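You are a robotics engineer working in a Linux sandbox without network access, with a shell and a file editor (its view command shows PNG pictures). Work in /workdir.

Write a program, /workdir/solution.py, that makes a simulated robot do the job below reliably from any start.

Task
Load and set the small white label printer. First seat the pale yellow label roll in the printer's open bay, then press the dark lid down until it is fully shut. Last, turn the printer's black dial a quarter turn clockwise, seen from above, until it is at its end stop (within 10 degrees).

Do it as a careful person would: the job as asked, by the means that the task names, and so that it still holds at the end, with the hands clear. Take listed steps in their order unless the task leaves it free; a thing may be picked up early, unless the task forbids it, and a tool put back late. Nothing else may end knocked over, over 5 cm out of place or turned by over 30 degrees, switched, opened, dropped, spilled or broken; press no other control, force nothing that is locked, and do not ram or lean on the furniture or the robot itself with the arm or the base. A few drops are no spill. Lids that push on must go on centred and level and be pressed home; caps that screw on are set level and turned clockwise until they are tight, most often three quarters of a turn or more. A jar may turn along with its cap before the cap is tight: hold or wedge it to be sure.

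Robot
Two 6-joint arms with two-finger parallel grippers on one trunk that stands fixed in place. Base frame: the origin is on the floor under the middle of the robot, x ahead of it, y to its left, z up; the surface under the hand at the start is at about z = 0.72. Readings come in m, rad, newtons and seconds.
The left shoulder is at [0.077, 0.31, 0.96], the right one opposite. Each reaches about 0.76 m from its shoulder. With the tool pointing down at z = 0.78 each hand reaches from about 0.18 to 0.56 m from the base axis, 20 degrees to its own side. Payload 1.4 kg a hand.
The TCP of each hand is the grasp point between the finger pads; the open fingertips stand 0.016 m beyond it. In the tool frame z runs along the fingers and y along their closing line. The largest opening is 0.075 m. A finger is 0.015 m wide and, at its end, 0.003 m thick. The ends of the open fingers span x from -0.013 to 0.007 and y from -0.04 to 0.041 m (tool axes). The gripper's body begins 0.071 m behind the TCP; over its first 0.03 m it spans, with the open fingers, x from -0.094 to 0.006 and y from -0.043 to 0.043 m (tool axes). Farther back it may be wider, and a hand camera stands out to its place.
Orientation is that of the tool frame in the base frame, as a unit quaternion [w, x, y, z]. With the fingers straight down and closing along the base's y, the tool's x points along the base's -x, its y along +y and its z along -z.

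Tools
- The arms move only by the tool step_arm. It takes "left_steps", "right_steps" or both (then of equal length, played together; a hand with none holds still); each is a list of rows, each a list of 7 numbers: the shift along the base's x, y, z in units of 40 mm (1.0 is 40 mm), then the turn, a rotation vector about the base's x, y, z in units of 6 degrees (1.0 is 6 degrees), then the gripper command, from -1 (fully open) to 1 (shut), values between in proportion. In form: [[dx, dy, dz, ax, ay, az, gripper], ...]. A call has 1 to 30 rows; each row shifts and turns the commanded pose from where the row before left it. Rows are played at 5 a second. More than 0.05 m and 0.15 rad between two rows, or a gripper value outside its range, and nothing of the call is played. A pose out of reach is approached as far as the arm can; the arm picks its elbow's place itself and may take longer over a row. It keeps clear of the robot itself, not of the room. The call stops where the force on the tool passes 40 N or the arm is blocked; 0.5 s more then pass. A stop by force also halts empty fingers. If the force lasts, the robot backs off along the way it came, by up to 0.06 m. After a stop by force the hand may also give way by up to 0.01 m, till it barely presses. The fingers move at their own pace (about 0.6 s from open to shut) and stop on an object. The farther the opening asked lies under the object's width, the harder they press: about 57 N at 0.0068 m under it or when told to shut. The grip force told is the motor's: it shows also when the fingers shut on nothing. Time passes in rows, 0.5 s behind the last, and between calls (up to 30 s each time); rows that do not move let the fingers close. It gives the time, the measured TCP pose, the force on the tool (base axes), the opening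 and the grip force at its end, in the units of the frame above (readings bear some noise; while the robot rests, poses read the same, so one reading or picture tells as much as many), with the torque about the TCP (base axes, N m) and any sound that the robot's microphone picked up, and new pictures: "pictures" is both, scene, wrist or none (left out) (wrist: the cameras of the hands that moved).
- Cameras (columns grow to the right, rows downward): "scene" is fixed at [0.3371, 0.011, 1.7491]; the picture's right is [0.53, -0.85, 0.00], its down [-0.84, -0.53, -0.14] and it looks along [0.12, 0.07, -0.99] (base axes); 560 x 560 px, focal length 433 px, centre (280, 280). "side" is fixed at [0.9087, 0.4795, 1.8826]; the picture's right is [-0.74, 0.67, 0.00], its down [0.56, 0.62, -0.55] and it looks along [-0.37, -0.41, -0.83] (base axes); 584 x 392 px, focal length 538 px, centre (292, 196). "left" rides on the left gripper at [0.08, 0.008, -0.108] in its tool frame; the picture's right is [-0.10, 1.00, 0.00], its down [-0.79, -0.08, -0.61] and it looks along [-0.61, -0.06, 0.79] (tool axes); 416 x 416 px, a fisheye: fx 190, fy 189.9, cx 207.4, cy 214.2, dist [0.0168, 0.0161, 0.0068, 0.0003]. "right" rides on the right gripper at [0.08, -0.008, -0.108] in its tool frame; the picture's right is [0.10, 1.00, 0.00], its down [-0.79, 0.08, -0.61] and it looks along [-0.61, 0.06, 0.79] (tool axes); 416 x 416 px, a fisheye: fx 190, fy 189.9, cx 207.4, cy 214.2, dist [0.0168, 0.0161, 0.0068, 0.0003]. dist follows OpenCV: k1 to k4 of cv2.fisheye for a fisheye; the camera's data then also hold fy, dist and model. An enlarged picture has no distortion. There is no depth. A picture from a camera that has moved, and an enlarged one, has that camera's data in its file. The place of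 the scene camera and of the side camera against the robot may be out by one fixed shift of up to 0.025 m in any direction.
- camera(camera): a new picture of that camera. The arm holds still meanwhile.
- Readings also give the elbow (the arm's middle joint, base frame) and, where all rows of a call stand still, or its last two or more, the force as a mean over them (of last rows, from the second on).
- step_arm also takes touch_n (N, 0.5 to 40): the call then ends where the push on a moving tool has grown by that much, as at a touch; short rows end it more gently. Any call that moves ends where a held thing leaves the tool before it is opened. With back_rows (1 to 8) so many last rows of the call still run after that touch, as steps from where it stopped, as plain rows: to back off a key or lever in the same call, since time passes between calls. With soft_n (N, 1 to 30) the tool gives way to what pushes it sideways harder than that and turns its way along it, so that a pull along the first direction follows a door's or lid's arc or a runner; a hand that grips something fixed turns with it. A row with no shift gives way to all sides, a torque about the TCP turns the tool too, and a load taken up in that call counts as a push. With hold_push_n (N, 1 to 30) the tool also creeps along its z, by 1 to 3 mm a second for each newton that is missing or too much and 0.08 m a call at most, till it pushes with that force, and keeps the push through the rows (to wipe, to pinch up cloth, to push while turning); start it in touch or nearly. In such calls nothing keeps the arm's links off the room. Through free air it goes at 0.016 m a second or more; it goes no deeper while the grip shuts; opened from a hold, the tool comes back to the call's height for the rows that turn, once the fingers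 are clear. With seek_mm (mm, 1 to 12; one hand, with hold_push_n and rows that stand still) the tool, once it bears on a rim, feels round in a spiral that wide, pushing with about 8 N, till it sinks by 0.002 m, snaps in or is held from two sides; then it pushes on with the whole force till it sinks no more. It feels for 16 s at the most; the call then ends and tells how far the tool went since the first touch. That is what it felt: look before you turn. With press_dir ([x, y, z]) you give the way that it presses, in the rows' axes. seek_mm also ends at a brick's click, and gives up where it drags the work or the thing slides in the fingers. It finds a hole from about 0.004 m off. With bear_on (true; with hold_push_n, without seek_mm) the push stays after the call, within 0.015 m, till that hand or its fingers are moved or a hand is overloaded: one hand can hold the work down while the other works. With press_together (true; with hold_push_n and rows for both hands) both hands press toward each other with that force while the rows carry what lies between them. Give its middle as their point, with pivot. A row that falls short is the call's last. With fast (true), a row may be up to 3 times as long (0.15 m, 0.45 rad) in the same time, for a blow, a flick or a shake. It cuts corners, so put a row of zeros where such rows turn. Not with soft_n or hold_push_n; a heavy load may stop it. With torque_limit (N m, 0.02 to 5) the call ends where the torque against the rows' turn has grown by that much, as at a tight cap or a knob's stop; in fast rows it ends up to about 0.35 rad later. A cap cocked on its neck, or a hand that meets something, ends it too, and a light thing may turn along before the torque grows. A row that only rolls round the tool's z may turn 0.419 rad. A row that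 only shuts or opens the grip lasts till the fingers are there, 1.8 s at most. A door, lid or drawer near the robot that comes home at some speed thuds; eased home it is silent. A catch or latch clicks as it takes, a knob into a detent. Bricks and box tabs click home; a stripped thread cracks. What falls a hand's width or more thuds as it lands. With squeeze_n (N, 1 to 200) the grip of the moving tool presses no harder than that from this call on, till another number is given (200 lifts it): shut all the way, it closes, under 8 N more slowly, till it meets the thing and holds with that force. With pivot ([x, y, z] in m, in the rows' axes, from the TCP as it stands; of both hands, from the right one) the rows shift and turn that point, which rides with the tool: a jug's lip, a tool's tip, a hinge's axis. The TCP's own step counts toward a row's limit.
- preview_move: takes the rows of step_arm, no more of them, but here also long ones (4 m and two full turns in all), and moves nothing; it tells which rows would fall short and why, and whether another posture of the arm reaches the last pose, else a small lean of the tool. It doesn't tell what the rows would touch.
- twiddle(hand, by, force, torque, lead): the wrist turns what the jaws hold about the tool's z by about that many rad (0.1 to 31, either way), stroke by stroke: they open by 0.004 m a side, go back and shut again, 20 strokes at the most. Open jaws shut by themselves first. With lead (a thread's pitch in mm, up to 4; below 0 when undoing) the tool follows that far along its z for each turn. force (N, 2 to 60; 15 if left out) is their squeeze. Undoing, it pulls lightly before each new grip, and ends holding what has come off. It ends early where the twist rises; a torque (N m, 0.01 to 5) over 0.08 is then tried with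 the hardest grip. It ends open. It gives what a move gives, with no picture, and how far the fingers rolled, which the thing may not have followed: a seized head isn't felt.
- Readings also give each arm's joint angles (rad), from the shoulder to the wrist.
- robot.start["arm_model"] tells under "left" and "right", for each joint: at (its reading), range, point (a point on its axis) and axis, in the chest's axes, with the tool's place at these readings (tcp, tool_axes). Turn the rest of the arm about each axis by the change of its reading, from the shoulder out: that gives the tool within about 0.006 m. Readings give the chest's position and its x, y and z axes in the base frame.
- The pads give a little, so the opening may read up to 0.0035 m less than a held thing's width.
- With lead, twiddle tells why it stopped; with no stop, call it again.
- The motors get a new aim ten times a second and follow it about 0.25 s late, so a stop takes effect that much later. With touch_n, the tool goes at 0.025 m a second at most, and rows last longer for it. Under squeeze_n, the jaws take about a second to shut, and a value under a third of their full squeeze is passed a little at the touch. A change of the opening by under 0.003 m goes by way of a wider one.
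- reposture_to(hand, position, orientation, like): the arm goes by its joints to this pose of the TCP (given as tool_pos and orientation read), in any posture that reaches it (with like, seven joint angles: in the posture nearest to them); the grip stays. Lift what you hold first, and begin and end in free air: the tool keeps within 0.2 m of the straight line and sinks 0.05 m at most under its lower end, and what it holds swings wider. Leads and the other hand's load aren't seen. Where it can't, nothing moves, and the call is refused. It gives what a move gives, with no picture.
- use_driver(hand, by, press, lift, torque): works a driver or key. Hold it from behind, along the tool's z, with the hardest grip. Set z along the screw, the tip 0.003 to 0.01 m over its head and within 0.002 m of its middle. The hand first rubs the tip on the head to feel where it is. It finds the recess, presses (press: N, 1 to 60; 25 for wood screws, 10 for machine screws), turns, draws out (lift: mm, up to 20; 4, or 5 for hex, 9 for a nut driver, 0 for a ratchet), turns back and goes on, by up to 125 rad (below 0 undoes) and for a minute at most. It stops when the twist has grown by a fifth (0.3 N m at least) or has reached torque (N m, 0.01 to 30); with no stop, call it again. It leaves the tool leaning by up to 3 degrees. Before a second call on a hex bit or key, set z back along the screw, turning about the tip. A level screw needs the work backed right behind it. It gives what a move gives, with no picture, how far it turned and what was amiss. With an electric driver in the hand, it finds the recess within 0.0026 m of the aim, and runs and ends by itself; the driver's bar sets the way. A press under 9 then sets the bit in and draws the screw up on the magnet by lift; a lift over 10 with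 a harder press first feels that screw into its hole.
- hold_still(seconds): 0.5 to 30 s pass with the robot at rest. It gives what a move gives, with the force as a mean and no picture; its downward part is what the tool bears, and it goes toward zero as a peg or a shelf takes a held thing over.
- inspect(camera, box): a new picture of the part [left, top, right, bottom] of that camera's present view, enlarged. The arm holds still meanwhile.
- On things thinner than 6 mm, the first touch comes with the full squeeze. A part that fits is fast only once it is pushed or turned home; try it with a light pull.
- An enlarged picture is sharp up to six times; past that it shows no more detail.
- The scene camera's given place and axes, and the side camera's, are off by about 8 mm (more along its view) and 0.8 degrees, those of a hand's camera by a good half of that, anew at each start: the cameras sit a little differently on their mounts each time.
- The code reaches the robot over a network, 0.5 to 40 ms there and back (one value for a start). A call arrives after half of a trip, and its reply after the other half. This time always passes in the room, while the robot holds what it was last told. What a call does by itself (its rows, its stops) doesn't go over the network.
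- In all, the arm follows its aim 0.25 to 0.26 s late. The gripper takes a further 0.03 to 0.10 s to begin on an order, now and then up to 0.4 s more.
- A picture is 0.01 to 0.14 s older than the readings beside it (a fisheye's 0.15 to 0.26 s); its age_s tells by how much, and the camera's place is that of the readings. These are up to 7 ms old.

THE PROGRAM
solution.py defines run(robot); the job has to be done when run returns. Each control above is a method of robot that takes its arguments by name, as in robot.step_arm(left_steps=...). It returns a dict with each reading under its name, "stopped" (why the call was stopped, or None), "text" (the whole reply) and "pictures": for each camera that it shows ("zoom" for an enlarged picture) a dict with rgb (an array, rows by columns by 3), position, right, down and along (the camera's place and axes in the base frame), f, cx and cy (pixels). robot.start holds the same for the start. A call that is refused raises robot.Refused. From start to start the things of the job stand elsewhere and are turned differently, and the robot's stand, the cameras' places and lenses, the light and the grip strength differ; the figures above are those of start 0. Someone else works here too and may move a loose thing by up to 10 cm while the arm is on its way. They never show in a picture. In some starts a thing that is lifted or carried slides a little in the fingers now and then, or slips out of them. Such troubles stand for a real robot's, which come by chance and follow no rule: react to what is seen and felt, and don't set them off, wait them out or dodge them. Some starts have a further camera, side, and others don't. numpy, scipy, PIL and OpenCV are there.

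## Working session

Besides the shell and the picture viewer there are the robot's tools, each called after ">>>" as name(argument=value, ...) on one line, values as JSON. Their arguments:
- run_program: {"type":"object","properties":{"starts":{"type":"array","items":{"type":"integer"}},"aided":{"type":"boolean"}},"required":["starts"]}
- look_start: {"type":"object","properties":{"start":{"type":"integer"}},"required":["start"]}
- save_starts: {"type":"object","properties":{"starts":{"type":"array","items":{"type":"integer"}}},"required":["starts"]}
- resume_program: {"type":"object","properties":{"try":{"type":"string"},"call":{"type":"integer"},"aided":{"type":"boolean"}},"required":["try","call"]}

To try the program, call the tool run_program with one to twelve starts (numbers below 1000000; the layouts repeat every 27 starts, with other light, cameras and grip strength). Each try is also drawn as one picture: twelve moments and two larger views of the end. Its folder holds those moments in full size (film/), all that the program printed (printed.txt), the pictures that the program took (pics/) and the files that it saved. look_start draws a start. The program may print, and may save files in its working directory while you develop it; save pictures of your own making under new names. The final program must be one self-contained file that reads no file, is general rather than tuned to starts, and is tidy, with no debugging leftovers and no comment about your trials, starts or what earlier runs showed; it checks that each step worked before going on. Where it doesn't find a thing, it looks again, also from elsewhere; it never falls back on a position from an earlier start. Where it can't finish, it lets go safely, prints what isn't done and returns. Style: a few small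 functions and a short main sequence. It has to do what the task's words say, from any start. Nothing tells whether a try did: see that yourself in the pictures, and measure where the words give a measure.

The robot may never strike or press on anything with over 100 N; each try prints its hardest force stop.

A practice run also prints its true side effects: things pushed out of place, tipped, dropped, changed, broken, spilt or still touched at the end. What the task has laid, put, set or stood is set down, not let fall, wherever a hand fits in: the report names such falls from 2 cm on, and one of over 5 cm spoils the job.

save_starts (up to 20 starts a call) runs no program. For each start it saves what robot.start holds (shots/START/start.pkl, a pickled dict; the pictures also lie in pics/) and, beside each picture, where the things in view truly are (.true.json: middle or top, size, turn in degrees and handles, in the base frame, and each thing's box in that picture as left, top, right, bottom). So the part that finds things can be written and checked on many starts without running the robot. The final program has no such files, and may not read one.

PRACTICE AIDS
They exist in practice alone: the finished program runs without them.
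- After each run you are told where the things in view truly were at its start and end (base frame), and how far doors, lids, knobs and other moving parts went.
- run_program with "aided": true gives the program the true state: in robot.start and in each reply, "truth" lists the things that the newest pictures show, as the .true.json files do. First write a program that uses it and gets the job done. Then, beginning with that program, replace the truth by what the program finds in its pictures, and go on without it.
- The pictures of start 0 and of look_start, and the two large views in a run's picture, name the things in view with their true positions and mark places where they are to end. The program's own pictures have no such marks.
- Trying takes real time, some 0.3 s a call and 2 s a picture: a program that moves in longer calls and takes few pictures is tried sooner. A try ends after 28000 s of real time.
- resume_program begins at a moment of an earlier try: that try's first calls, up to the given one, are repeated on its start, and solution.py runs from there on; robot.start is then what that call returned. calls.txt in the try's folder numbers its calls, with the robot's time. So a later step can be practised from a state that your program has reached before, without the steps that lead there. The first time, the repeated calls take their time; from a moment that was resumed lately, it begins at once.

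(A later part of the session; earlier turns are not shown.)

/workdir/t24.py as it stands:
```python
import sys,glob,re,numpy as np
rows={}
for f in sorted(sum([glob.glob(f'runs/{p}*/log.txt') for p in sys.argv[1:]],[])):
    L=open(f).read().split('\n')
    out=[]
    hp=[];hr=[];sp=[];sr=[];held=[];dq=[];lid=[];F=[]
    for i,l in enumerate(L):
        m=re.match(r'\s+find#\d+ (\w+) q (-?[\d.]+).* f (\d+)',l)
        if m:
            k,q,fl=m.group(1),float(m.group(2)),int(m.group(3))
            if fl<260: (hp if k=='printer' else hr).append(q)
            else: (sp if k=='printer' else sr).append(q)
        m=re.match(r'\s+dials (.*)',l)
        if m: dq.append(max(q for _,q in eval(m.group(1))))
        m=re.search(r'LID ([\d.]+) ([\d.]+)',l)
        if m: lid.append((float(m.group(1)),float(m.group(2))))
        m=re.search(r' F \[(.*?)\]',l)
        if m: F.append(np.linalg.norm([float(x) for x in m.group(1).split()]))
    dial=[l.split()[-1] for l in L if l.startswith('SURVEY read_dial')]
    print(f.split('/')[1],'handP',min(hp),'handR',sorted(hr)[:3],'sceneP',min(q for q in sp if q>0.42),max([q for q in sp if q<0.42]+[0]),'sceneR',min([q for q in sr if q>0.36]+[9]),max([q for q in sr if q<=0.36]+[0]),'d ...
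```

>>> run_program(starts=[1013,1014,1015,1016,1017,1018,1019,1020,1021,1022,1023,1024])

```text
start 1013: the program ran to its end; ended at 195 s after 64 calls; force stops 0; side effects: none; picture: runs/028_start1013/film.png
truly, at the start (base frame, m): label roll middle [0.537, 0.145, 0.742], turned 124.0 degrees; label roll bay top [0.501, -0.076, 0.732], turned -135.0 degrees; label roll lid middle [0.545, -0.121, 0.855], turned to 105.0 degrees (shut 0.0, open 105.0); price dial middle [0.455, 0.005, 0.777], turned to -30.0 degrees (shut -60.0, open 60.0); print key middle [0.408, -0.037, 0.777], slid to -0.0 (shut 0.0, open 0.002); parcel middle [0.382, -0.269, 0.755], turned -138.0 degrees; price label printer middle [0.475, -0.05, 0.759], turned -135.0 degrees; marker pen middle [0.253, -0.358, 0.729], turned -60.0 degrees; price label printer cord middle [0.539, -0.145, 0.751]; price label printer plug middle [0.558, -0.191, 0.741], turned -135.0 degrees; pen pot middle [0.334, -0.444, 0.769], turned -135.0 degrees; empty tape core middle [0.474, -0.403, 0.73], turned -135.0 degrees; memo block middle [0.536, -0.352, 0.731], turned -138.0 degrees; memo block middle [0.6, -0.288, 0.731], turned -131.0 degrees
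truly, at the end (base frame, m): label roll middle [0.5, -0.073, 0.754], turned 95.0 degrees; label roll bay top [0.5, -0.077, 0.732], turned -136.0 degrees; label roll lid middle [0.498, -0.074, 0.801], turned to -0.0 degrees (shut 0.0, open 105.0); price dial middle [0.456, 0.006, 0.777], turned to 60.0 degrees (shut -60.0, open 60.0); marker pen middle [0.253, -0.358, 0.729], turned -60.0 degrees; pen pot middle [0.334, -0.444, 0.769], turned -135.0 degrees; parcel middle [0.382, -0.269, 0.755], turned -138.0 degrees; empty tape core middle [0.474, -0.403, 0.73], turned -135.0 degrees; embossing lever middle [0.486, -0.542, 0.797], turned to -30.0 degrees (shut -30.0, open 0.0); memo block middle [0.536, -0.352, 0.731], turned -138.0 degrees; print key middle [0.409, -0.035, 0.777], slid to -0.0 (shut 0.0, open 0.002); embossing press middle [0.476, -0.532, 0.743], turned -135.0 degrees; price label printer plug middle [0.558, -0.191, 0.741], turned -134.0 degrees; price label printer cord middle [0.538, -0.146, 0.751]; till zero key middle [0.249, -0.716, 0.823], slid to -0.0 (shut 0.0, open 0.002); price label printer middle [0.475, -0.05, 0.759], turned -136.0 degrees
truly, parts that move: label roll lid turns from 0 (shut) to 105 (open) degrees: 105 at the start, -0 to 105 on the way, -0 at the end; price dial turns from -60 (shut) to 60 (open) degrees: -30 at the start, -30 to 60 on the way, 60 at the end; print key slides from 0 (shut) to 2 (open) mm: -0 at the start, -0 to -0 on the way, -0 at the end; embossing lever turns from -30 (shut) to 0 (open) degrees: -30 at the start, -30 to -30 on the way, -30 at the end; till zero key slides from 0 (shut) to 2 (open) mm: -0 at the start, -0 to -0 on the way, -0 at the end; sealer arm turns from -18 (shut) to 0 (open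) degrees: -18 at the start, -18 to -18 on the way, -18 at the end

start 1014: the program ran to its end; ended at 194 s after 65 calls; force stops 0; side effects: none; picture: runs/028_start1014/film.png
truly, at the start (base frame, m): label roll middle [0.584, 0.157, 0.742], turned -114.0 degrees; label roll bay top [0.571, -0.006, 0.732], turned -135.0 degrees; label roll lid middle [0.616, -0.05, 0.855], turned to 105.0 degrees (shut 0.0, open 105.0); price dial middle [0.525, 0.076, 0.777], turned to -30.0 degrees (shut -60.0, open 60.0); parcel middle [0.453, -0.198, 0.755], turned -138.0 degrees; marker pen middle [0.323, -0.288, 0.729], turned -60.0 degrees; print key middle [0.479, 0.033, 0.777], slid to -0.0 (shut 0.0, open 0.002); pen pot middle [0.405, -0.373, 0.769], turned -135.0 degrees; price label printer middle [0.546, 0.02, 0.759], turned -135.0 degrees; price label printer cord middle [0.61, -0.074, 0.751]; empty tape core middle [0.545, -0.332, 0.73], turned -135.0 degrees; price label printer plug middle [0.629, -0.12, 0.741], turned -135.0 degrees; memo block middle [0.607, -0.281, 0.731], turned -138.0 degrees
truly, at the end (base frame, m): label roll middle [0.571, -0.005, 0.754], turned -143.0 degrees; label roll bay top [0.571, -0.006, 0.732], turned -135.0 degrees; label roll lid middle [0.568, -0.003, 0.801], turned to -0.0 degrees (shut 0.0, open 105.0); price dial middle [0.525, 0.076, 0.777], turned to 59.4 degrees (shut -60.0, open 60.0); marker pen middle [0.323, -0.288, 0.729], turned -60.0 degrees; pen pot middle [0.405, -0.373, 0.769], turned -135.0 degrees; parcel middle [0.453, -0.198, 0.755], turned -138.0 degrees; till zero key middle [0.32, -0.645, 0.823], slid to -0.0 (shut 0.0, open 0.002); till one key middle [0.342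, -0.667, 0.823], slid to -0.0 (shut 0.0, open 0.002); embossing lever middle [0.557, -0.472, 0.797], turned to -30.0 degrees (shut -30.0, open 0.0); empty tape core middle [0.545, -0.332, 0.73], turned -135.0 degrees; till cash key middle [0.277, -0.687, 0.823], slid to -0.0 (shut 0.0, open 0.002); till two key middle [0.321, -0.687, 0.823], slid to -0.0 (shut 0.0, open 0.002); till four key middle [0.364, -0.689, 0.823], slid to -0.0 (shut 0.0, open 0.002); till three key middle [0.301, -0.708, 0.823], slid to -0.0 (shut 0.0, open 0.002); embossing press middle [0.546, -0.461, 0.743], turned -135.0 degrees
truly, parts that move: label roll lid turns from 0 (shut) to 105 (open) degrees: 105 at the start, -0 to 105 on the way, -0 at the end; price dial turns from -60 (shut) to 60 (open) degrees: -30 at the start, -30 to 60 on the way, 59.4 at the end; print key slides from 0 (shut) to 2 (open) mm: -0 at the start, -0 to -0 on the way, -0 at the end; till zero key slides from 0 (shut) to 2 (open) mm: -0 at the start, -0 to -0 on the way, -0 at the end; till one key slides from 0 (shut) to 2 (open) mm: -0 at the start, -0 to -0 on the way, -0 at the end; embossing lever turns from -30 (shut) to 0 (open) degrees: -30 at the start, -30 to -30 on the way, -30 at the end; till four key slides from 0 (shut) to 2 (open) mm: -0 at the start, -0 to -0 on the way, -0 at the end; till seven key slides from 0 (shut) to 2 (open) mm: -0 at the start, -0 to -0 on the way, -0 at the end

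start 1015: the program ran to its end; ended at 202 s after 70 calls; force stops 0; side effects: none; picture: runs/028_start1015/film.png
truly, at the start (base frame, m): label roll middle [0.438, 0.117, 0.742], turned -167.0 degrees; label roll bay top [0.536, -0.112, 0.732], turned -135.0 degrees; label roll lid middle [0.58, -0.156, 0.855], turned to 105.0 degrees (shut 0.0, open 105.0); price dial middle [0.49, -0.03, 0.777], turned to -30.0 degrees (shut -60.0, open 60.0); print key middle [0.443, -0.073, 0.777], slid to -0.0 (shut 0.0, open 0.002); parcel middle [0.417, -0.304, 0.755], turned -138.0 degrees; price label printer middle [0.51, -0.086, 0.759], turned -135.0 degrees; marker pen middle [0.288, -0.394, 0.729], turned -60.0 degrees; price label printer cord middle [0.574, -0.18, 0.751]; pen pot middle [0.369, -0.479, 0.769], turned -135.0 degrees; price label printer plug middle [0.594, -0.226, 0.741], turned -135.0 degrees; empty tape core middle [0.509, -0.438, 0.73], turned -135.0 degrees; memo block middle [0.571, -0.387, 0.731], turned -138.0 degrees
truly, at the end (base frame, m): label roll middle [0.535, -0.114, 0.754], turned 174.0 degrees; label roll lid middle [0.533, -0.109, 0.801], turned to -0.0 degrees (shut 0.0, open 105.0); price dial middle [0.49, -0.03, 0.777], turned to 59.5 degrees (shut -60.0, open 60.0); marker pen middle [0.288, -0.394, 0.729], turned -60.0 degrees; parcel middle [0.417, -0.304, 0.755], turned -138.0 degrees; pen pot middle [0.369, -0.479, 0.769], turned -135.0 degrees; empty tape core middle [0.509, -0.438, 0.73], turned -135.0 degrees; print key middle [0.443, -0.073, 0.777], slid to -0.0 (shut 0.0, open 0.002); embossing lever middle [0.521, -0.578, 0.797], turned to -30.0 degrees (shut -30.0, open 0.0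); memo block middle [0.571, -0.387, 0.731], turned -138.0 degrees; price label printer cord middle [0.574, -0.18, 0.751]; price label printer plug middle [0.594, -0.226, 0.741], turned -135.0 degrees; price label printer middle [0.51, -0.086, 0.759], turned -135.0 degrees
truly, parts that move: label roll lid turns from 0 (shut) to 105 (open) degrees: 105 at the start, -0 to 105 on the way, -0 at the end; price dial turns from -60 (shut) to 60 (open) degrees: -30 at the start, -30 to 60 on the way, 59.5 at the end; print key slides from 0 (shut) to 2 (open) mm: -0 at the start, -0 to -0 on the way, -0 at the end; embossing lever turns from -30 (shut) to 0 (open) degrees: -30 at the start, -30 to -30 on the way, -30 at the end; sealer arm turns from -18 (shut) to 0 (open) degrees: -18 at the start, -18 to -18 on the way, -18 at the end

start 1016: the program ran to its end; ended at 209 s after 69 calls; force stops 0; side effects: none; picture: runs/028_start1016/film.png
truly, at the start (base frame, m): label roll middle [0.591, 0.181, 0.742], turned -39.0 degrees; label roll bay top [0.571, -0.076, 0.732], turned -135.0 degrees; label roll lid middle [0.616, -0.121, 0.855], turned to 105.0 degrees (shut 0.0, open 105.0); price dial middle [0.525, 0.005, 0.777], turned to -30.0 degrees (shut -60.0, open 60.0); print key middle [0.479, -0.037, 0.777], slid to -0.0 (shut 0.0, open 0.002); parcel middle [0.453, -0.269, 0.755], turned -138.0 degrees; marker pen middle [0.323, -0.358, 0.729], turned -60.0 degrees; price label printer middle [0.546, -0.05, 0.759], turned -135.0 degrees; pen pot middle [0.405, -0.444, 0.769], turned -135.0 degrees; price label printer plug middle [0.629, -0.191, 0.741], turned -135.0 degrees
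truly, at the end (base frame, m): label roll middle [0.574, -0.079, 0.754], turned -66.0 degrees; label roll lid middle [0.569, -0.073, 0.801], turned to -0.0 degrees (shut 0.0, open 105.0); price dial middle [0.525, 0.005, 0.777], turned to 59.9 degrees (shut -60.0, open 60.0); marker pen middle [0.323, -0.358, 0.729], turned -60.0 degrees; pen pot middle [0.405, -0.444, 0.769], turned -135.0 degrees; parcel middle [0.453, -0.269, 0.755], turned -138.0 degrees; empty tape core middle [0.545, -0.403, 0.73], turned -135.0 degrees; embossing lever middle [0.557, -0.542, 0.797], turned to -30.0 degrees (shut -30.0, open 0.0); till zero key middle [0.32, -0.716, 0.823], slid to -0.0 (shut 0.0, open 0.002); print key middle [0.479, -0.037, 0.777], slid to -0.0 (shut 0.0, open 0.002)
truly, parts that move: label roll lid turns from 0 (shut) to 105 (open) degrees: 105 at the start, -0 to 105 on the way, -0 at the end; price dial turns from -60 (shut) to 60 (open) degrees: -30 at the start, -30 to 60 on the way, 59.9 at the end; print key slides from 0 (shut) to 2 (open) mm: -0 at the start, -0 to -0 on the way, -0 at the end; embossing lever turns from -30 (shut) to 0 (open) degrees: -30 at the start, -30 to -30 on the way, -30 at the end; till zero key slides from 0 (shut) to 2 (open) mm: -0 at the start, -0 to -0 on the way, -0 at the end; spray bottle trigger turns from 0 (shut) to 20 (open) degrees: -0 at the start, -0 to -0 on the way, -0 at the end; sealer arm turns from -18 (shut) to 0 (open) degrees: -18 at the start, -18 to -18 on the way, -18 at the end

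start 1017: the program ran to its end; ended at 286 s after 91 calls; force stops 0; side effects: none; picture: runs/028_start1017/film.png
truly, at the start (base frame, m): label roll middle [0.602, 0.199, 0.742], turned -22.0 degrees; label roll bay top [0.571, -0.076, 0.732], turned -135.0 degrees; label roll lid middle [0.616, -0.121, 0.855], turned to 105.0 degrees (shut 0.0, open 105.0); price dial middle [0.525, 0.005, 0.777], turned to -30.0 degrees (shut -60.0, open 60.0); print key middle [0.479, -0.037, 0.777], slid to -0.0 (shut 0.0, open 0.002); parcel middle [0.453, -0.269, 0.755], turned -138.0 degrees; marker pen middle [0.323, -0.358, 0.729], turned -60.0 degrees; price label printer middle [0.546, -0.05, 0.759], turned -135.0 degrees; price label printer cord middle [0.61, -0.145, 0.751]; pen pot middle [0.405, -0.444, 0.769], turned -135.0 degrees; price label printer plug middle [0.629, -0.191, 0.741], turned -135.0 degrees
truly, at the end (base frame, m): label roll middle [0.575, -0.078, 0.754], turned -53.0 degrees; label roll bay top [0.571, -0.076, 0.732], turned -135.0 degrees; label roll lid middle [0.569, -0.073, 0.801], turned to -0.0 degrees (shut 0.0, open 105.0); price dial middle [0.525, 0.005, 0.777], turned to 58.5 degrees (shut -60.0, open 60.0); marker pen middle [0.323, -0.358, 0.729], turned -60.0 degrees; pen pot middle [0.405, -0.444, 0.769], turned -135.0 degrees; parcel middle [0.453, -0.269, 0.755], turned -138.0 degrees; empty tape core middle [0.545, -0.403, 0.73], turned -135.0 degrees; embossing lever middle [0.557, -0.542, 0.797], turned to -30.0 degrees (shut -30.0, open 0.0); till zero key middle [0.32, -0.716, 0.823], slid to -0.0 (shut 0.0, open 0.002); print key middle [0.479, -0.037, 0.777], slid to -0.0 (shut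 0.0, open 0.002)
truly, parts that move: label roll lid turns from 0 (shut) to 105 (open) degrees: 105 at the start, -0 to 105 on the way, -0 at the end; price dial turns from -60 (shut) to 60 (open) degrees: -30 at the start, -30 to 60 on the way, 58.5 at the end; print key slides from 0 (shut) to 2 (open) mm: -0 at the start, -0 to -0 on the way, -0 at the end; embossing lever turns from -30 (shut) to 0 (open) degrees: -30 at the start, -30 to -30 on the way, -30 at the end; spray bottle trigger turns from 0 (shut) to 20 (open) degrees: -0 at the start, -0 to -0 on the way, -0 at the end; till zero key slides from 0 (shut) to 2 (open) mm: -0 at the start, -0 to -0 on the way, -0 at the end; sealer arm turns from -18 (shut) to 0 (open) degrees: -18 at the start, -18 to -18 on the way, -18 at the end
Trouble: the roll is not where it was
Trouble: the roll slipped out of the fingers

start 1018: the program ran to its end; ended at 211 s after 67 calls; force stops 0; side effects: none; picture: runs/028_start1018/film.png
truly, at the start (base frame, m): label roll middle [0.623, 0.114, 0.742], turned -153.0 degrees; label roll bay top [0.607, -0.041, 0.732], turned -135.0 degrees; label roll lid middle [0.651, -0.085, 0.855], turned to 105.0 degrees (shut 0.0, open 105.0); price dial middle [0.561, 0.04, 0.777], turned to -30.0 degrees (shut -60.0, open 60.0); print key middle [0.514, -0.002, 0.777], slid to -0.0 (shut 0.0, open 0.002); parcel middle [0.488, -0.233, 0.755], turned -138.0 degrees; marker pen middle [0.359, -0.323, 0.729], turned -60.0 degrees; price label printer middle [0.581, -0.015, 0.759], turned -135.0 degrees; pen pot middle [0.44, -0.409, 0.769], turned -135.0 degrees
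truly, at the end (base frame, m): label roll middle [0.61, -0.042, 0.754], turned -134.0 degrees; label roll bay top [0.607, -0.041, 0.732], turned -135.0 degrees; label roll lid middle [0.604, -0.038, 0.801], turned to -0.0 degrees (shut 0.0, open 105.0); price dial middle [0.561, 0.04, 0.777], turned to 56.1 degrees (shut -60.0, open 60.0); marker pen middle [0.359, -0.323, 0.729], turned -60.0 degrees; pen pot middle [0.44, -0.409, 0.769], turned -135.0 degrees; parcel middle [0.488, -0.233, 0.755], turned -138.0 degrees; till zero key middle [0.355, -0.68, 0.823], slid to -0.0 (shut 0.0, open 0.002); till one key middle [0.377, -0.702, 0.823], slid to -0.0 (shut 0.0, open 0.002); empty tape core middle [0.58, -0.368, 0.73], turned -135.0 degrees; till cash key middle [0.313, -0.723, 0.823], slid to -0.0 (shut 0.0, open 0.002); embossing lever middle [0.592, -0.507, 0.797], turned to -30.0 degrees (shut -30.0, open 0.0); till two key middle [0.357, -0.723, 0.823], slid to -0.0 (shut 0.0, open 0.002)
truly, parts that move: label roll lid turns from 0 (shut) to 105 (open) degrees: 105 at the start, -0 to 105 on the way, -0 at the end; price dial turns from -60 (shut) to 60 (open) degrees: -30 at the start, -30.5 to 60 on the way, 56.1 at the end; print key slides from 0 (shut) to 2 (open) mm: -0 at the start, -0 to -0 on the way, -0 at the end; till zero key slides from 0 (shut) to 2 (open) mm: -0 at the start, -0 to -0 on the way, -0 at the end; till one key slides from 0 (shut) to 2 (open) mm: -0 at the start, -0 to -0 on the way, -0 at the end; embossing lever turns from -30 (shut) to 0 (open) degrees: -30 at the start, -30 to -30 on the way, -30 at the end; till cash key slides from 0 (shut) to 2 (open) mm: -0 at the start, -0 to -0 on the way, -0 at the end; sealer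 arm turns from -18 (shut) to 0 (open) degrees: -18 at the start, -18 to -18 on the way, -18 at the end

start 1019: the program ran to its end; ended at 202 s after 67 calls; force stops 0; side effects: none; picture: runs/028_start1019/film.png
truly, at the start (base frame, m): label roll middle [0.616, 0.223, 0.742], turned -86.0 degrees; label roll bay top [0.536, -0.041, 0.732], turned -135.0 degrees; label roll lid middle [0.58, -0.085, 0.855], turned to 105.0 degrees (shut 0.0, open 105.0); price dial middle [0.49, 0.04, 0.777], turned to -30.0 degrees (shut -60.0, open 60.0); print key middle [0.443, -0.002, 0.777], slid to -0.0 (shut 0.0, open 0.002); parcel middle [0.417, -0.233, 0.755], turned -138.0 degrees; marker pen middle [0.288, -0.323, 0.729], turned -60.0 degrees; price label printer middle [0.51, -0.015, 0.759], turned -135.0 degrees; price label printer cord middle [0.574, -0.109, 0.751]; pen pot middle [0.369, -0.409, 0.769], turned -135.0 degrees; price label printer plug middle [0.594, -0.155, 0.741], turned -135.0 degrees; empty tape core middle [0.509, -0.368, 0.73], turned -135.0 degrees; memo block middle [0.571, -0.317, 0.731], turned -138.0 degrees; memo block middle [0.635, -0.253, 0.731], turned -131.0 degrees
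truly, at the end (base frame, m): label roll middle [0.536, -0.041, 0.754], turned -125.0 degrees; label roll lid middle [0.532, -0.039, 0.801], turned to -0.0 degrees (shut 0.0, open 105.0); price dial middle [0.492, 0.041, 0.777], turned to 60.0 degrees (shut -60.0, open 60.0); marker pen middle [0.288, -0.323, 0.729], turned -60.0 degrees; pen pot middle [0.369, -0.409, 0.769], turned -135.0 degrees; parcel middle [0.417, -0.233, 0.755], turned -138.0 degrees; empty tape core middle [0.509, -0.368, 0.73], turned -135.0 degrees; embossing lever middle [0.521, -0.507, 0.797], turned to -30.0 degrees (shut -30.0, open 0.0); till zero key middle [0.284, -0.68, 0.823], slid to -0.0 (shut 0.0, open 0.002); till one key middle [0.306, -0.702, 0.823], slid to -0.0 (shut 0.0, open 0.002); embossing press middle [0.511, -0.497, 0.743], turned -135.0 degrees; memo block middle [0.571, -0.317, 0.731], turned -138.0 degrees; till cash key middle [0.242, -0.723, 0.823], slid to -0.0 (shut 0.0, open 0.002); till two key middle [0.286, -0.723, 0.823], slid to -0.0 (shut 0.0, open 0.002)
truly, parts that move: label roll lid turns from 0 (shut) to 105 (open) degrees: 105 at the start, -0 to 105 on the way, -0 at the end; price dial turns from -60 (shut) to 60 (open) degrees: -30 at the start, -30.8 to 60 on the way, 60 at the end; print key slides from 0 (shut) to 2 (open) mm: -0 at the start, -0 to -0 on the way, -0 at the end; embossing lever turns from -30 (shut) to 0 (open) degrees: -30 at the start, -30 to -30 on the way, -30 at the end; till zero key slides from 0 (shut) to 2 (open) mm: -0 at the start, -0 to -0 on the way, -0 at the end; till one key slides from 0 (shut) to 2 (open) mm: -0 at the start, -0 to -0 on the way, -0 at the end; till cash key slides from 0 (shut) to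 2 (open) mm: -0 at the start, -0 to -0 on the way, -0 at the end; till two key slides from 0 (shut) to 2 (open) mm: -0 at the start, -0 to -0 on the way, -0 at the end

start 1020: the program ran to its end; ended at 200 s after 65 calls; force stops 0; side effects: none; picture: runs/028_start1020/film.png
truly, at the start (base frame, m): label roll middle [0.585, 0.254, 0.742], turned 76.0 degrees; label roll bay top [0.571, -0.076, 0.732], turned -135.0 degrees; label roll lid middle [0.616, -0.121, 0.855], turned to 105.0 degrees (shut 0.0, open 105.0); price dial middle [0.525, 0.005, 0.777], turned to -30.0 degrees (shut -60.0, open 60.0); parcel middle [0.453, -0.269, 0.755], turned -138.0 degrees; print key middle [0.479, -0.037, 0.777], slid to -0.0 (shut 0.0, open 0.002); marker pen middle [0.323, -0.358, 0.729], turned -60.0 degrees; price label printer middle [0.546, -0.05, 0.759], turned -135.0 degrees; pen pot middle [0.405, -0.444, 0.769], turned -135.0 degrees; price label printer cord middle [0.61, -0.145, 0.751]; price label printer plug middle [0.629, -0.191, 0.741], turned -135.0 degrees; empty tape core middle [0.545, -0.403, 0.73], turned -135.0 degrees
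truly, at the end (base frame, m): label roll middle [0.577, -0.081, 0.754], turned 38.0 degrees; label roll bay top [0.571, -0.076, 0.732], turned -135.0 degrees; label roll lid middle [0.569, -0.073, 0.801], turned to -0.0 degrees (shut 0.0, open 105.0); price dial middle [0.525, 0.005, 0.777], turned to 57.4 degrees (shut -60.0, open 60.0); marker pen middle [0.323, -0.358, 0.729], turned -60.0 degrees; pen pot middle [0.405, -0.444, 0.769], turned -135.0 degrees; parcel middle [0.453, -0.269, 0.755], turned -138.0 degrees; empty tape core middle [0.545, -0.403, 0.73], turned -135.0 degrees; embossing lever middle [0.557, -0.542, 0.797], turned to -30.0 degrees (shut -30.0, open 0.0); till zero key middle [0.32, -0.716, 0.823], slid to -0.0 (shut 0.0, open 0.002); print key middle [0.479, -0.037, 0.777], slid to -0.0 (shut 0.0, open 0.002)
truly, parts that move: label roll lid turns from 0 (shut) to 105 (open) degrees: 105 at the start, -0 to 105 on the way, -0 at the end; price dial turns from -60 (shut) to 60 (open) degrees: -30 at the start, -30 to 60 on the way, 57.4 at the end; print key slides from 0 (shut) to 2 (open) mm: -0 at the start, -0 to -0 on the way, -0 at the end; embossing lever turns from -30 (shut) to 0 (open) degrees: -30 at the start, -30 to -30 on the way, -30 at the end; till zero key slides from 0 (shut) to 2 (open) mm: -0 at the start, -0 to -0 on the way, -0 at the end; spray bottle trigger turns from 0 (shut) to 20 (open) degrees: -0 at the start, -0 to -0 on the way, -0 at the end; shopping basket right handle turns from 90 (shut) to -12 (open) degrees: 90 at the start, 90 to 90 on the way, 90 at the end; sealer arm turns from -18 (shut) to 0 (open) degrees: -18 at the start, -18 to -18 on the way, -18 at the end

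start 1021: the program ran to its end; ended at 204 s after 66 calls; force stops 0; side effects: none; picture: runs/028_start1021/film.png
truly, at the start (base frame, m): label roll middle [0.58, 0.282, 0.742], turned -153.0 degrees; label roll bay top [0.571, -0.006, 0.732], turned -135.0 degrees; label roll lid middle [0.616, -0.05, 0.855], turned to 105.0 degrees (shut 0.0, open 105.0); price dial middle [0.525, 0.076, 0.777], turned to -30.0 degrees (shut -60.0, open 60.0); print key middle [0.479, 0.033, 0.777], slid to -0.0 (shut 0.0, open 0.002); parcel middle [0.453, -0.198, 0.755], turned -138.0 degrees; marker pen middle [0.323, -0.288, 0.729], turned -60.0 degrees; price label printer middle [0.546, 0.02, 0.759], turned -135.0 degrees; pen pot middle [0.405, -0.373, 0.769], turned -135.0 degrees; price label printer cord middle [0.61, -0.074, 0.751]
truly, at the end (base frame, m): label roll middle [0.571, -0.006, 0.754], turned 159.0 degrees; label roll bay top [0.571, -0.005, 0.732], turned -135.0 degrees; label roll lid middle [0.569, -0.003, 0.801], turned to -0.0 degrees (shut 0.0, open 105.0); price dial middle [0.525, 0.076, 0.777], turned to 60.0 degrees (shut -60.0, open 60.0); marker pen middle [0.323, -0.288, 0.729], turned -60.0 degrees; pen pot middle [0.405, -0.373, 0.769], turned -135.0 degrees; parcel middle [0.453, -0.198, 0.755], turned -138.0 degrees; till zero key middle [0.32, -0.645, 0.823], slid to -0.0 (shut 0.0, open 0.002); till one key middle [0.342, -0.667, 0.823], slid to -0.0 (shut 0.0, open 0.002); embossing lever middle [0.557, -0.472, 0.797], turned to -30.0 degrees (shut -30.0, open 0.0); empty tape core middle [0.545, -0.332, 0.73], turned -135.0 degrees; till cash key middle [0.277, -0.687, 0.823], slid to -0.0 (shut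 0.0, open 0.002); till two key middle [0.321, -0.687, 0.823], slid to -0.0 (shut 0.0, open 0.002); till four key middle [0.364, -0.689, 0.823], slid to -0.0 (shut 0.0, open 0.002); till three key middle [0.301, -0.708, 0.823], slid to -0.0 (shut 0.0, open 0.002); embossing press middle [0.546, -0.461, 0.743], turned -135.0 degrees
truly, parts that move: label roll lid turns from 0 (shut) to 105 (open) degrees: 105 at the start, -0 to 105 on the way, -0 at the end; price dial turns from -60 (shut) to 60 (open) degrees: -30 at the start, -30.8 to 60 on the way, 60 at the end; print key slides from 0 (shut) to 2 (open) mm: -0 at the start, -0 to -0 on the way, -0 at the end; till zero key slides from 0 (shut) to 2 (open) mm: -0 at the start, -0 to -0 on the way, -0 at the end; till one key slides from 0 (shut) to 2 (open) mm: -0 at the start, -0 to -0 on the way, -0 at the end; embossing lever turns from -30 (shut) to 0 (open) degrees: -30 at the start, -30 to -30 on the way, -30 at the end; till four key slides from 0 (shut) to 2 (open) mm: -0 at the start, -0 to -0 on the way, -0 at the end; till seven key slides from 0 (shut) to 2 (open) mm: -0 at the start, -0 to -0 on the way, -0 at the end

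start 1022: the program ran to its end; ended at 201 s after 66 calls; force stops 0; side effects: none; picture: runs/028_start1022/film.png
truly, at the start (base frame, m): label roll middle [0.657, 0.214, 0.742], turned -17.0 degrees; label roll bay top [0.536, -0.041, 0.732], turned -135.0 degrees; label roll lid middle [0.58, -0.085, 0.855], turned to 105.0 degrees (shut 0.0, open 105.0); price dial middle [0.49, 0.04, 0.777], turned to -30.0 degrees (shut -60.0, open 60.0); print key middle [0.443, -0.002, 0.777], slid to -0.0 (shut 0.0, open 0.002); parcel middle [0.417, -0.233, 0.755], turned -138.0 degrees; price label printer middle [0.51, -0.015, 0.759], turned -135.0 degrees; marker pen middle [0.288, -0.323, 0.729], turned -60.0 degrees; price label printer cord middle [0.574, -0.109, 0.751]; pen pot middle [0.369, -0.409, 0.769], turned -135.0 degrees; price label printer plug middle [0.594, -0.155, 0.741], turned -135.0 degrees
truly, at the end (base frame, m): label roll middle [0.537, -0.044, 0.754], turned -56.0 degrees; label roll bay top [0.534, -0.042, 0.732], turned -138.0 degrees; label roll lid middle [0.531, -0.039, 0.801], turned to -0.0 degrees (shut 0.0, open 105.0); price dial middle [0.492, 0.042, 0.777], turned to 60.0 degrees (shut -60.0, open 60.0); marker pen middle [0.288, -0.323, 0.729], turned -60.0 degrees; pen pot middle [0.369, -0.409, 0.769], turned -135.0 degrees; parcel middle [0.417, -0.233, 0.755], turned -138.0 degrees; empty tape core middle [0.509, -0.368, 0.73], turned -135.0 degrees; embossing lever middle [0.521, -0.507, 0.797], turned to -30.0 degrees (shut -30.0, open 0.0); till zero key middle [0.284, -0.68, 0.823], slid to -0.0 (shut 0.0, open 0.002); embossing press middle [0.511, -0.497, 0.743], turned -135.0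 degrees; till one key middle [0.306, -0.702, 0.823], slid to -0.0 (shut 0.0, open 0.002); memo block middle [0.571, -0.317, 0.731], turned -138.0 degrees; till cash key middle [0.242, -0.723, 0.823], slid to -0.0 (shut 0.0, open 0.002); till two key middle [0.286, -0.723, 0.823], slid to -0.0 (shut 0.0, open 0.002); till four key middle [0.328, -0.724, 0.823], slid to -0.0 (shut 0.0, open 0.002)
truly, parts that move: label roll lid turns from 0 (shut) to 105 (open) degrees: 105 at the start, -0 to 105 on the way, -0 at the end; price dial turns from -60 (shut) to 60 (open) degrees: -30 at the start, -30 to 60 on the way, 60 at the end; print key slides from 0 (shut) to 2 (open) mm: -0 at the start, -0 to -0 on the way, -0 at the end; embossing lever turns from -30 (shut) to 0 (open) degrees: -30 at the start, -30 to -30 on the way, -30 at the end; spray bottle trigger turns from 0 (shut) to 20 (open) degrees: -0 at the start, -0 to -0 on the way, -0 at the end; till zero key slides from 0 (shut) to 2 (open) mm: -0 at the start, -0 to -0 on the way, -0 at the end; till one key slides from 0 (shut) to 2 (open) mm: -0 at the start, -0 to -0 on the way, -0 at the end; till cash key slides from 0 (shut) to 2 (open) mm: -0 at the start, -0 to -0 on the way, -0 at the end

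start 1023: the program ran to its end; ended at 201 s after 66 calls; force stops 0; side effects: none; picture: runs/028_start1023/film.png
truly, at the start (base frame, m): label roll middle [0.59, 0.122, 0.742], turned -159.0 degrees; label roll bay top [0.536, -0.112, 0.732], turned -135.0 degrees; label roll lid middle [0.58, -0.156, 0.855], turned to 105.0 degrees (shut 0.0, open 105.0); price dial middle [0.49, -0.03, 0.777], turned to -30.0 degrees (shut -60.0, open 60.0); print key middle [0.443, -0.073, 0.777], slid to -0.0 (shut 0.0, open 0.002); parcel middle [0.417, -0.304, 0.755], turned -138.0 degrees; price label printer middle [0.51, -0.086, 0.759], turned -135.0 degrees; marker pen middle [0.288, -0.394, 0.729], turned -60.0 degrees; price label printer cord middle [0.574, -0.18, 0.751]; price label printer plug middle [0.594, -0.226, 0.741], turned -135.0 degrees; pen pot middle [0.369, -0.479, 0.769], turned -135.0 degrees; empty tape core middle [0.509, -0.438, 0.73], turned -135.0 degrees; memo block middle [0.571, -0.387, 0.731], turned -138.0 degrees
truly, at the end (base frame, m): label roll middle [0.535, -0.112, 0.754], turned 175.0 degrees; label roll bay top [0.536, -0.112, 0.732], turned -135.0 degrees; label roll lid middle [0.533, -0.109, 0.801], turned to -0.0 degrees (shut 0.0, open 105.0); price dial middle [0.49, -0.03, 0.777], turned to 58.1 degrees (shut -60.0, open 60.0); marker pen middle [0.288, -0.394, 0.729], turned -60.0 degrees; parcel middle [0.417, -0.304, 0.755], turned -138.0 degrees; pen pot middle [0.369, -0.479, 0.769], turned -135.0 degrees; empty tape core middle [0.509, -0.438, 0.73], turned -135.0 degrees; print key middle [0.443, -0.073, 0.777], slid to -0.0 (shut 0.0, open 0.002); embossing lever middle [0.521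, -0.578, 0.797], turned to -30.0 degrees (shut -30.0, open 0.0); memo block middle [0.571, -0.387, 0.731], turned -138.0 degrees; price label printer cord middle [0.574, -0.18, 0.751]; price label printer middle [0.51, -0.086, 0.759], turned -135.0 degrees; price label printer plug middle [0.594, -0.226, 0.741], turned -135.0 degrees
truly, parts that move: label roll lid turns from 0 (shut) to 105 (open) degrees: 105 at the start, -0 to 105 on the way, -0 at the end; price dial turns from -60 (shut) to 60 (open) degrees: -30 at the start, -30.3 to 60 on the way, 58.1 at the end; print key slides from 0 (shut) to 2 (open) mm: -0 at the start, -0 to -0 on the way, -0 at the end; embossing lever turns from -30 (shut) to 0 (open) degrees: -30 at the start, -30 to -30 on the way, -30 at the end; spray bottle trigger turns from 0 (shut) to 20 (open) degrees: -0 at the start, -0 to -0 on the way, -0 at the end; sealer arm turns from -18 (shut) to 0 (open) degrees: -18 at the start, -18 to -18 on the way, -18 at the end

start 1024: the program ran to its end; ended at 194 s after 64 calls; force stops 0; side effects: none; picture: runs/028_start1024/film.png
truly, at the start (base frame, m): label roll middle [0.496, 0.258, 0.742], turned -26.0 degrees; label roll bay top [0.536, -0.041, 0.732], turned -135.0 degrees; label roll lid middle [0.58, -0.085, 0.855], turned to 105.0 degrees (shut 0.0, open 105.0); price dial middle [0.49, 0.04, 0.777], turned to -30.0 degrees (shut -60.0, open 60.0); print key middle [0.443, -0.002, 0.777], slid to -0.0 (shut 0.0, open 0.002); parcel middle [0.417, -0.233, 0.755], turned -138.0 degrees; marker pen middle [0.288, -0.323, 0.729], turned -60.0 degrees; price label printer middle [0.51, -0.015, 0.759], turned -135.0 degrees; price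 label printer cord middle [0.574, -0.109, 0.751]; pen pot middle [0.369, -0.409, 0.769], turned -135.0 degrees; price label printer plug middle [0.594, -0.155, 0.741], turned -135.0 degrees
truly, at the end (base frame, m): label roll middle [0.538, -0.043, 0.754], turned -64.0 degrees; label roll bay top [0.536, -0.041, 0.732], turned -135.0 degrees; label roll lid middle [0.533, -0.038, 0.801], turned to -0.0 degrees (shut 0.0, open 105.0); price dial middle [0.49, 0.04, 0.777], turned to 60.0 degrees (shut -60.0, open 60.0); marker pen middle [0.288, -0.323, 0.729], turned -60.0 degrees; pen pot middle [0.369, -0.409, 0.769], turned -135.0 degrees; parcel middle [0.417, -0.233, 0.755], turned -138.0 degrees; empty tape core middle [0.509, -0.368, 0.73], turned -135.0 degrees; embossing lever middle [0.521, -0.507, 0.797], turned to -30.0 degrees (shut -30.0, open 0.0); till zero key middle [0.284, -0.68, 0.823], slid to -0.0 (shut 0.0, open 0.002); till one key middle [0.306, -0.702, 0.823], slid to -0.0 (shut 0.0, open 0.002); embossing press middle [0.511, -0.497, 0.743], turned -135.0 degrees; memo block middle [0.571, -0.317, 0.731], turned -138.0 degrees; till cash key middle [0.242, -0.723, 0.823], slid to -0.0 (shut 0.0, open 0.002); till two key middle [0.286, -0.723, 0.823], slid to -0.0 (shut 0.0, open 0.002); till four key middle [0.328, -0.724, 0.823], slid to -0.0 (shut 0.0, open 0.002)
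truly, parts that move: label roll lid turns from 0 (shut) to 105 (open) degrees: 105 at the start, -0 to 105 on the way, -0 at the end; price dial turns from -60 (shut) to 60 (open) degrees: -30 at the start, -31.7 to 60 on the way, 60 at the end; print key slides from 0 (shut) to 2 (open) mm: -0 at the start, -0 to -0 on the way, -0 at the end; embossing lever turns from -30 (shut) to 0 (open) degrees: -30 at the start, -30 to -30 on the way, -30 at the end; till zero key slides from 0 (shut) to 2 (open) mm: -0 at the start, -0 to -0 on the way, -0 at the end; till one key slides from 0 (shut) to 2 (open) mm: -0 at the start, -0 to -0 on the way, -0 at the end; till four key slides from 0 (shut) to 2 (open) mm: -0 at the start, -0 to -0 on the way, -0 at the end; till cash key slides from 0 (shut) to 2 (open) mm: -0 at the start, -0 to -0 on the way, -0 at the end
```

```bash
cd /workdir && export OMP_NUM_THREADS=1 OPENBLAS_NUM_THREADS=1 && python t24.py 028 | cut -c1-200; grep -E 'TRUE|Trouble|roll q.*f 1[89]|SURVEY|held' runs/028_start1017/log.txt | sed -E "s/, \('l lid.*//; s/ nh .*//" | cut -c1-150 | head -40; grep -B3 slipped runs/028_start1017/log.txt | cut -c1-300; cat probe_lying.py
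```

```text
028_start1013 handP 0.59 handR [0.62, 0.68, 0.74] sceneP 0.64 0.2 sceneR 0.73 0.0 dial [0.7, 0.61] ['-29.1', '59.9'] lid (1.02, 2.85) (0.57, 1.06) F 11
028_start1014 handP 0.62 handR [0.64, 0.72, 0.73] sceneP 0.73 0.19 sceneR 0.72 0.04 dial [0.55, 0.52] ['-27.8', '59.3'] lid (1.04, 2.49) (0.56, 1.1) F 9
028_start1015 handP 0.62 handR [0.41, 0.57, 0.57] sceneP 0.77 0.4 sceneR 0.69 0.0 dial [0.6, 0.69] ['-28.3', '59.0'] lid (1.04, 2.5) (0.54, 1.11) F 9
028_start1016 handP 0.58 handR [0.35, 0.49, 0.49] sceneP 0.68 0.2 sceneR 0.72 0.0 dial [0.69, 0.59] ['-29.7', '59.3'] lid (1.05, 2.55) (0.57, 1.11) F 9
028_start1017 handP 0.58 handR [0.38, 0.39, 0.39] sceneP 0.69 0.2 sceneR 0.66 0.0 dial [0.68, 0.6] ['-30.5', '57.4'] lid (1.03, 2.73) (0.57, 1.07) F 11
028_start1018 handP 0.59 handR [0.32, 0.47, 0.48] sceneP 0.75 0.2 sceneR 0.69 0.06 dial [0.57, 0.52] ['-30.8', '56.1'] lid (1.05, 2.27) (0.55, 1.09) F 11
028_start1019 handP 0.6 handR [0.4, 0.56, 0.56] sceneP 0.66 0.24 sceneR 0.72 0.02 dial [0.68, 0.6] ['-29.9', '60.8'] lid (1.04, 2.76) (0.56, 1.07) F 8
028_start1020 handP 0.6 handR [0.34, 0.52, 0.52] sceneP 0.67 0.15 sceneR 0.72 0.0 dial [0.66, 0.55] ['-28.5', '58.8'] lid (1.04, 2.49) (0.58, 1.09) F 9
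028_start1021 handP 0.61 handR [0.6, 0.63, 0.68] sceneP 0.73 0.35 sceneR 0.74 0.01 dial [0.68, 0.61] ['-30.3', '59.6'] lid (1.04, 2.84) (0.55, 1.06) F 9
028_start1022 handP 0.58 handR [0.37, 0.54, 0.54] sceneP 0.69 0.27 sceneR 0.69 0.01 dial [0.67, 0.65] ['-30.3', '59.1'] lid (1.04, 2.76) (0.54, 1.05) F 13
028_start1023 handP 0.57 handR [0.4, 0.52, 0.52] sceneP 0.45 0 sceneR 0.74 0.01 dial [0.72, 0.6] ['-30.2', '58.4'] lid (1.05, 2.61) (0.58, 1.08) F 11
028_start1024 handP 0.59 handR [0.63, 0.67, 0.68] sceneP 0.72 0.36 sceneR 0.7 0.0 dial [0.7, 0.59] ['-30.9', '60.2'] lid (1.06, 2.54) (0.57, 1.09) F 14
SURVEY read_roll (array([-0.2186, -0.137 ,  0.0225]), 135, False)
  find#5 roll q 0.62 [0.6064 0.2016 0.7432] yaw -0.0
  find#6 roll q 0.59 [0.6511 0.1577 0.7445] yaw -0.0
Trouble: the roll is not where it was
SURVEY read_roll (array([-0.2209, -0.0368,  0.0225]), 135, False)
  find#12 roll q 0.58 [0.6751 0.1332 0.7458] yaw -0.0
  find#13 roll q 0.56 [0.6761 0.132  0.7446] yaw -0.0
  find#14 roll q 0.56 [0.6761 0.132  0.7446] yaw -0.0
  find#15 roll q 0.39 [0.6761 0.132  0.7446] yaw -0.0
  find#16 roll q 0.51 [0.6764 0.1303 0.7447] yaw -0.0
  find#17 roll q 0.51 [0.6764 0.1303 0.7447] yaw -0.0
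  find#18 roll q 0.40 [0.6764 0.1303 0.7447] yaw -0.0
   mv l t 78.4 [0.6826 0.1303 0.7936] err [0. 0. 0.] [0. 0. 0.] lag [0 0 0 0 0 0] F [ 0.3  0.  -1.3] M [ 0.    0.   -0.02] w 0.0 30.3 slack 0.020 stop
Trouble: the roll slipped out of the fingers
SURVEY read_roll (array([-0.2294, -0.027 ,  0.0225]), 135, False)
  find#24 roll q 0.56 [0.6891 0.1317 0.7459] yaw -0.0
  find#25 roll q 0.56 [0.6891 0.1317 0.7459] yaw -0.0
  find#26 roll q 0.38 [0.689  0.1317 0.746 ] yaw -0.0
  find#27 roll q 0.56 [0.6884 0.1314 0.7457] yaw -0.0
  find#28 roll q 0.56 [0.6884 0.1314 0.7457] yaw -0.0
  find#29 roll q 0.39 [0.6884 0.1314 0.7457] yaw -0.0
  find#30 roll q 0.51 [0.6896 0.1296 0.7447] yaw -0.0
  find#31 roll q 0.51 [0.6896 0.1296 0.7447] yaw -0.0
  find#32 roll q 0.39 [0.6895 0.1296 0.7447] yaw -0.0
  held#33 share 0.95 [ 0.9  0.8 -2.4 -0.4 -0.4  0.8]
  held#34 share 0.95 [ 0.9  0.8 -2.4 -0.4 -0.5  0.7]
  held#35 share 0.36 [ 0.1  1.6 -6.9  0.1 -1.1 -0.1]
SURVEY read_roll (array([-0.0035,  0.0398,  0.0345]), 135, False)
SURVEY read_lid 0.0
SURVEY read_lid 1.0
SURVEY read_dial -30.5
SURVEY read_dial 57.4
  find#18 roll q 0.40 [0.6764 0.1303 0.7447] yaw -0.0 nh 1 f 190 cpu 1.2
   mv l t 75.9 [0.6747 0.132  0.7587] err [-1.4  0.  -3.3] [ 0.   0.5 -0.1] lag [-2  0 -5  0  0  0] F [-8.   2.6  1.1] M [-0.02 -0.07  0.01] w 0.051 50.8 slack 0.020  
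   mv l t 78.4 [0.6826 0.1303 0.7936] err [0. 0. 0.] [0. 0. 0.] lag [0 0 0 0 0 0] F [ 0.3  0.  -1.3] M [ 0.    0.   -0.02] w 0.0 30.3 slack 0.020 stopped in row 6 (left hand): the held thing left the tool; the commanded pose is now the measured one 
Trouble: the roll slipped out of the fingers


_run2 = run


def run(robot):
    hands = Hand(robot, 'left'), Hand(robot, 'right')
    for h in hands:
        h.withdraw()
    printer, roll = survey(robot, hands, read_roll)
    hand = hands[0]
    along_arm = frame(printer[:3, 3], z=hand.radial(printer[:3, 3]))
    hand.travel(hand.reaching(along_arm @ tool_frame((-0.065, 0, 0.17), 0, 30), 0.05))
    printer = sight_printer(hand, hand.view(), printer, LID_OPEN, 0.048)
    plan, held = pick_roll(hand, printer, Roll(printer @ roll.pose, False), BAY)
    tilt = np.degrees(np.arccos(-plan.grasp[2, 2]))
    rng = np.random.default_rng(int(abs(printer[0, 3]) * 1e6))
    heading = rng.uniform(-60, 60)
    spot = np.array([0.40, 0.22, 0.762])
    hand.swing_up(0.05)
    hand.travel(tool_frame(spot + (0, 0, 0.08), heading, tilt - 65))
    hand.settle(tool_frame(spot, heading, tilt - 65))
    hand.grip(MAX_OPEN)
    hand.travel(raised(hand.pose, 0.1))
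    _print('prelude done', heading)
    globals()['Hand'] = lambda robot, side: hands[side == 'right']
    _run2(robot)
```

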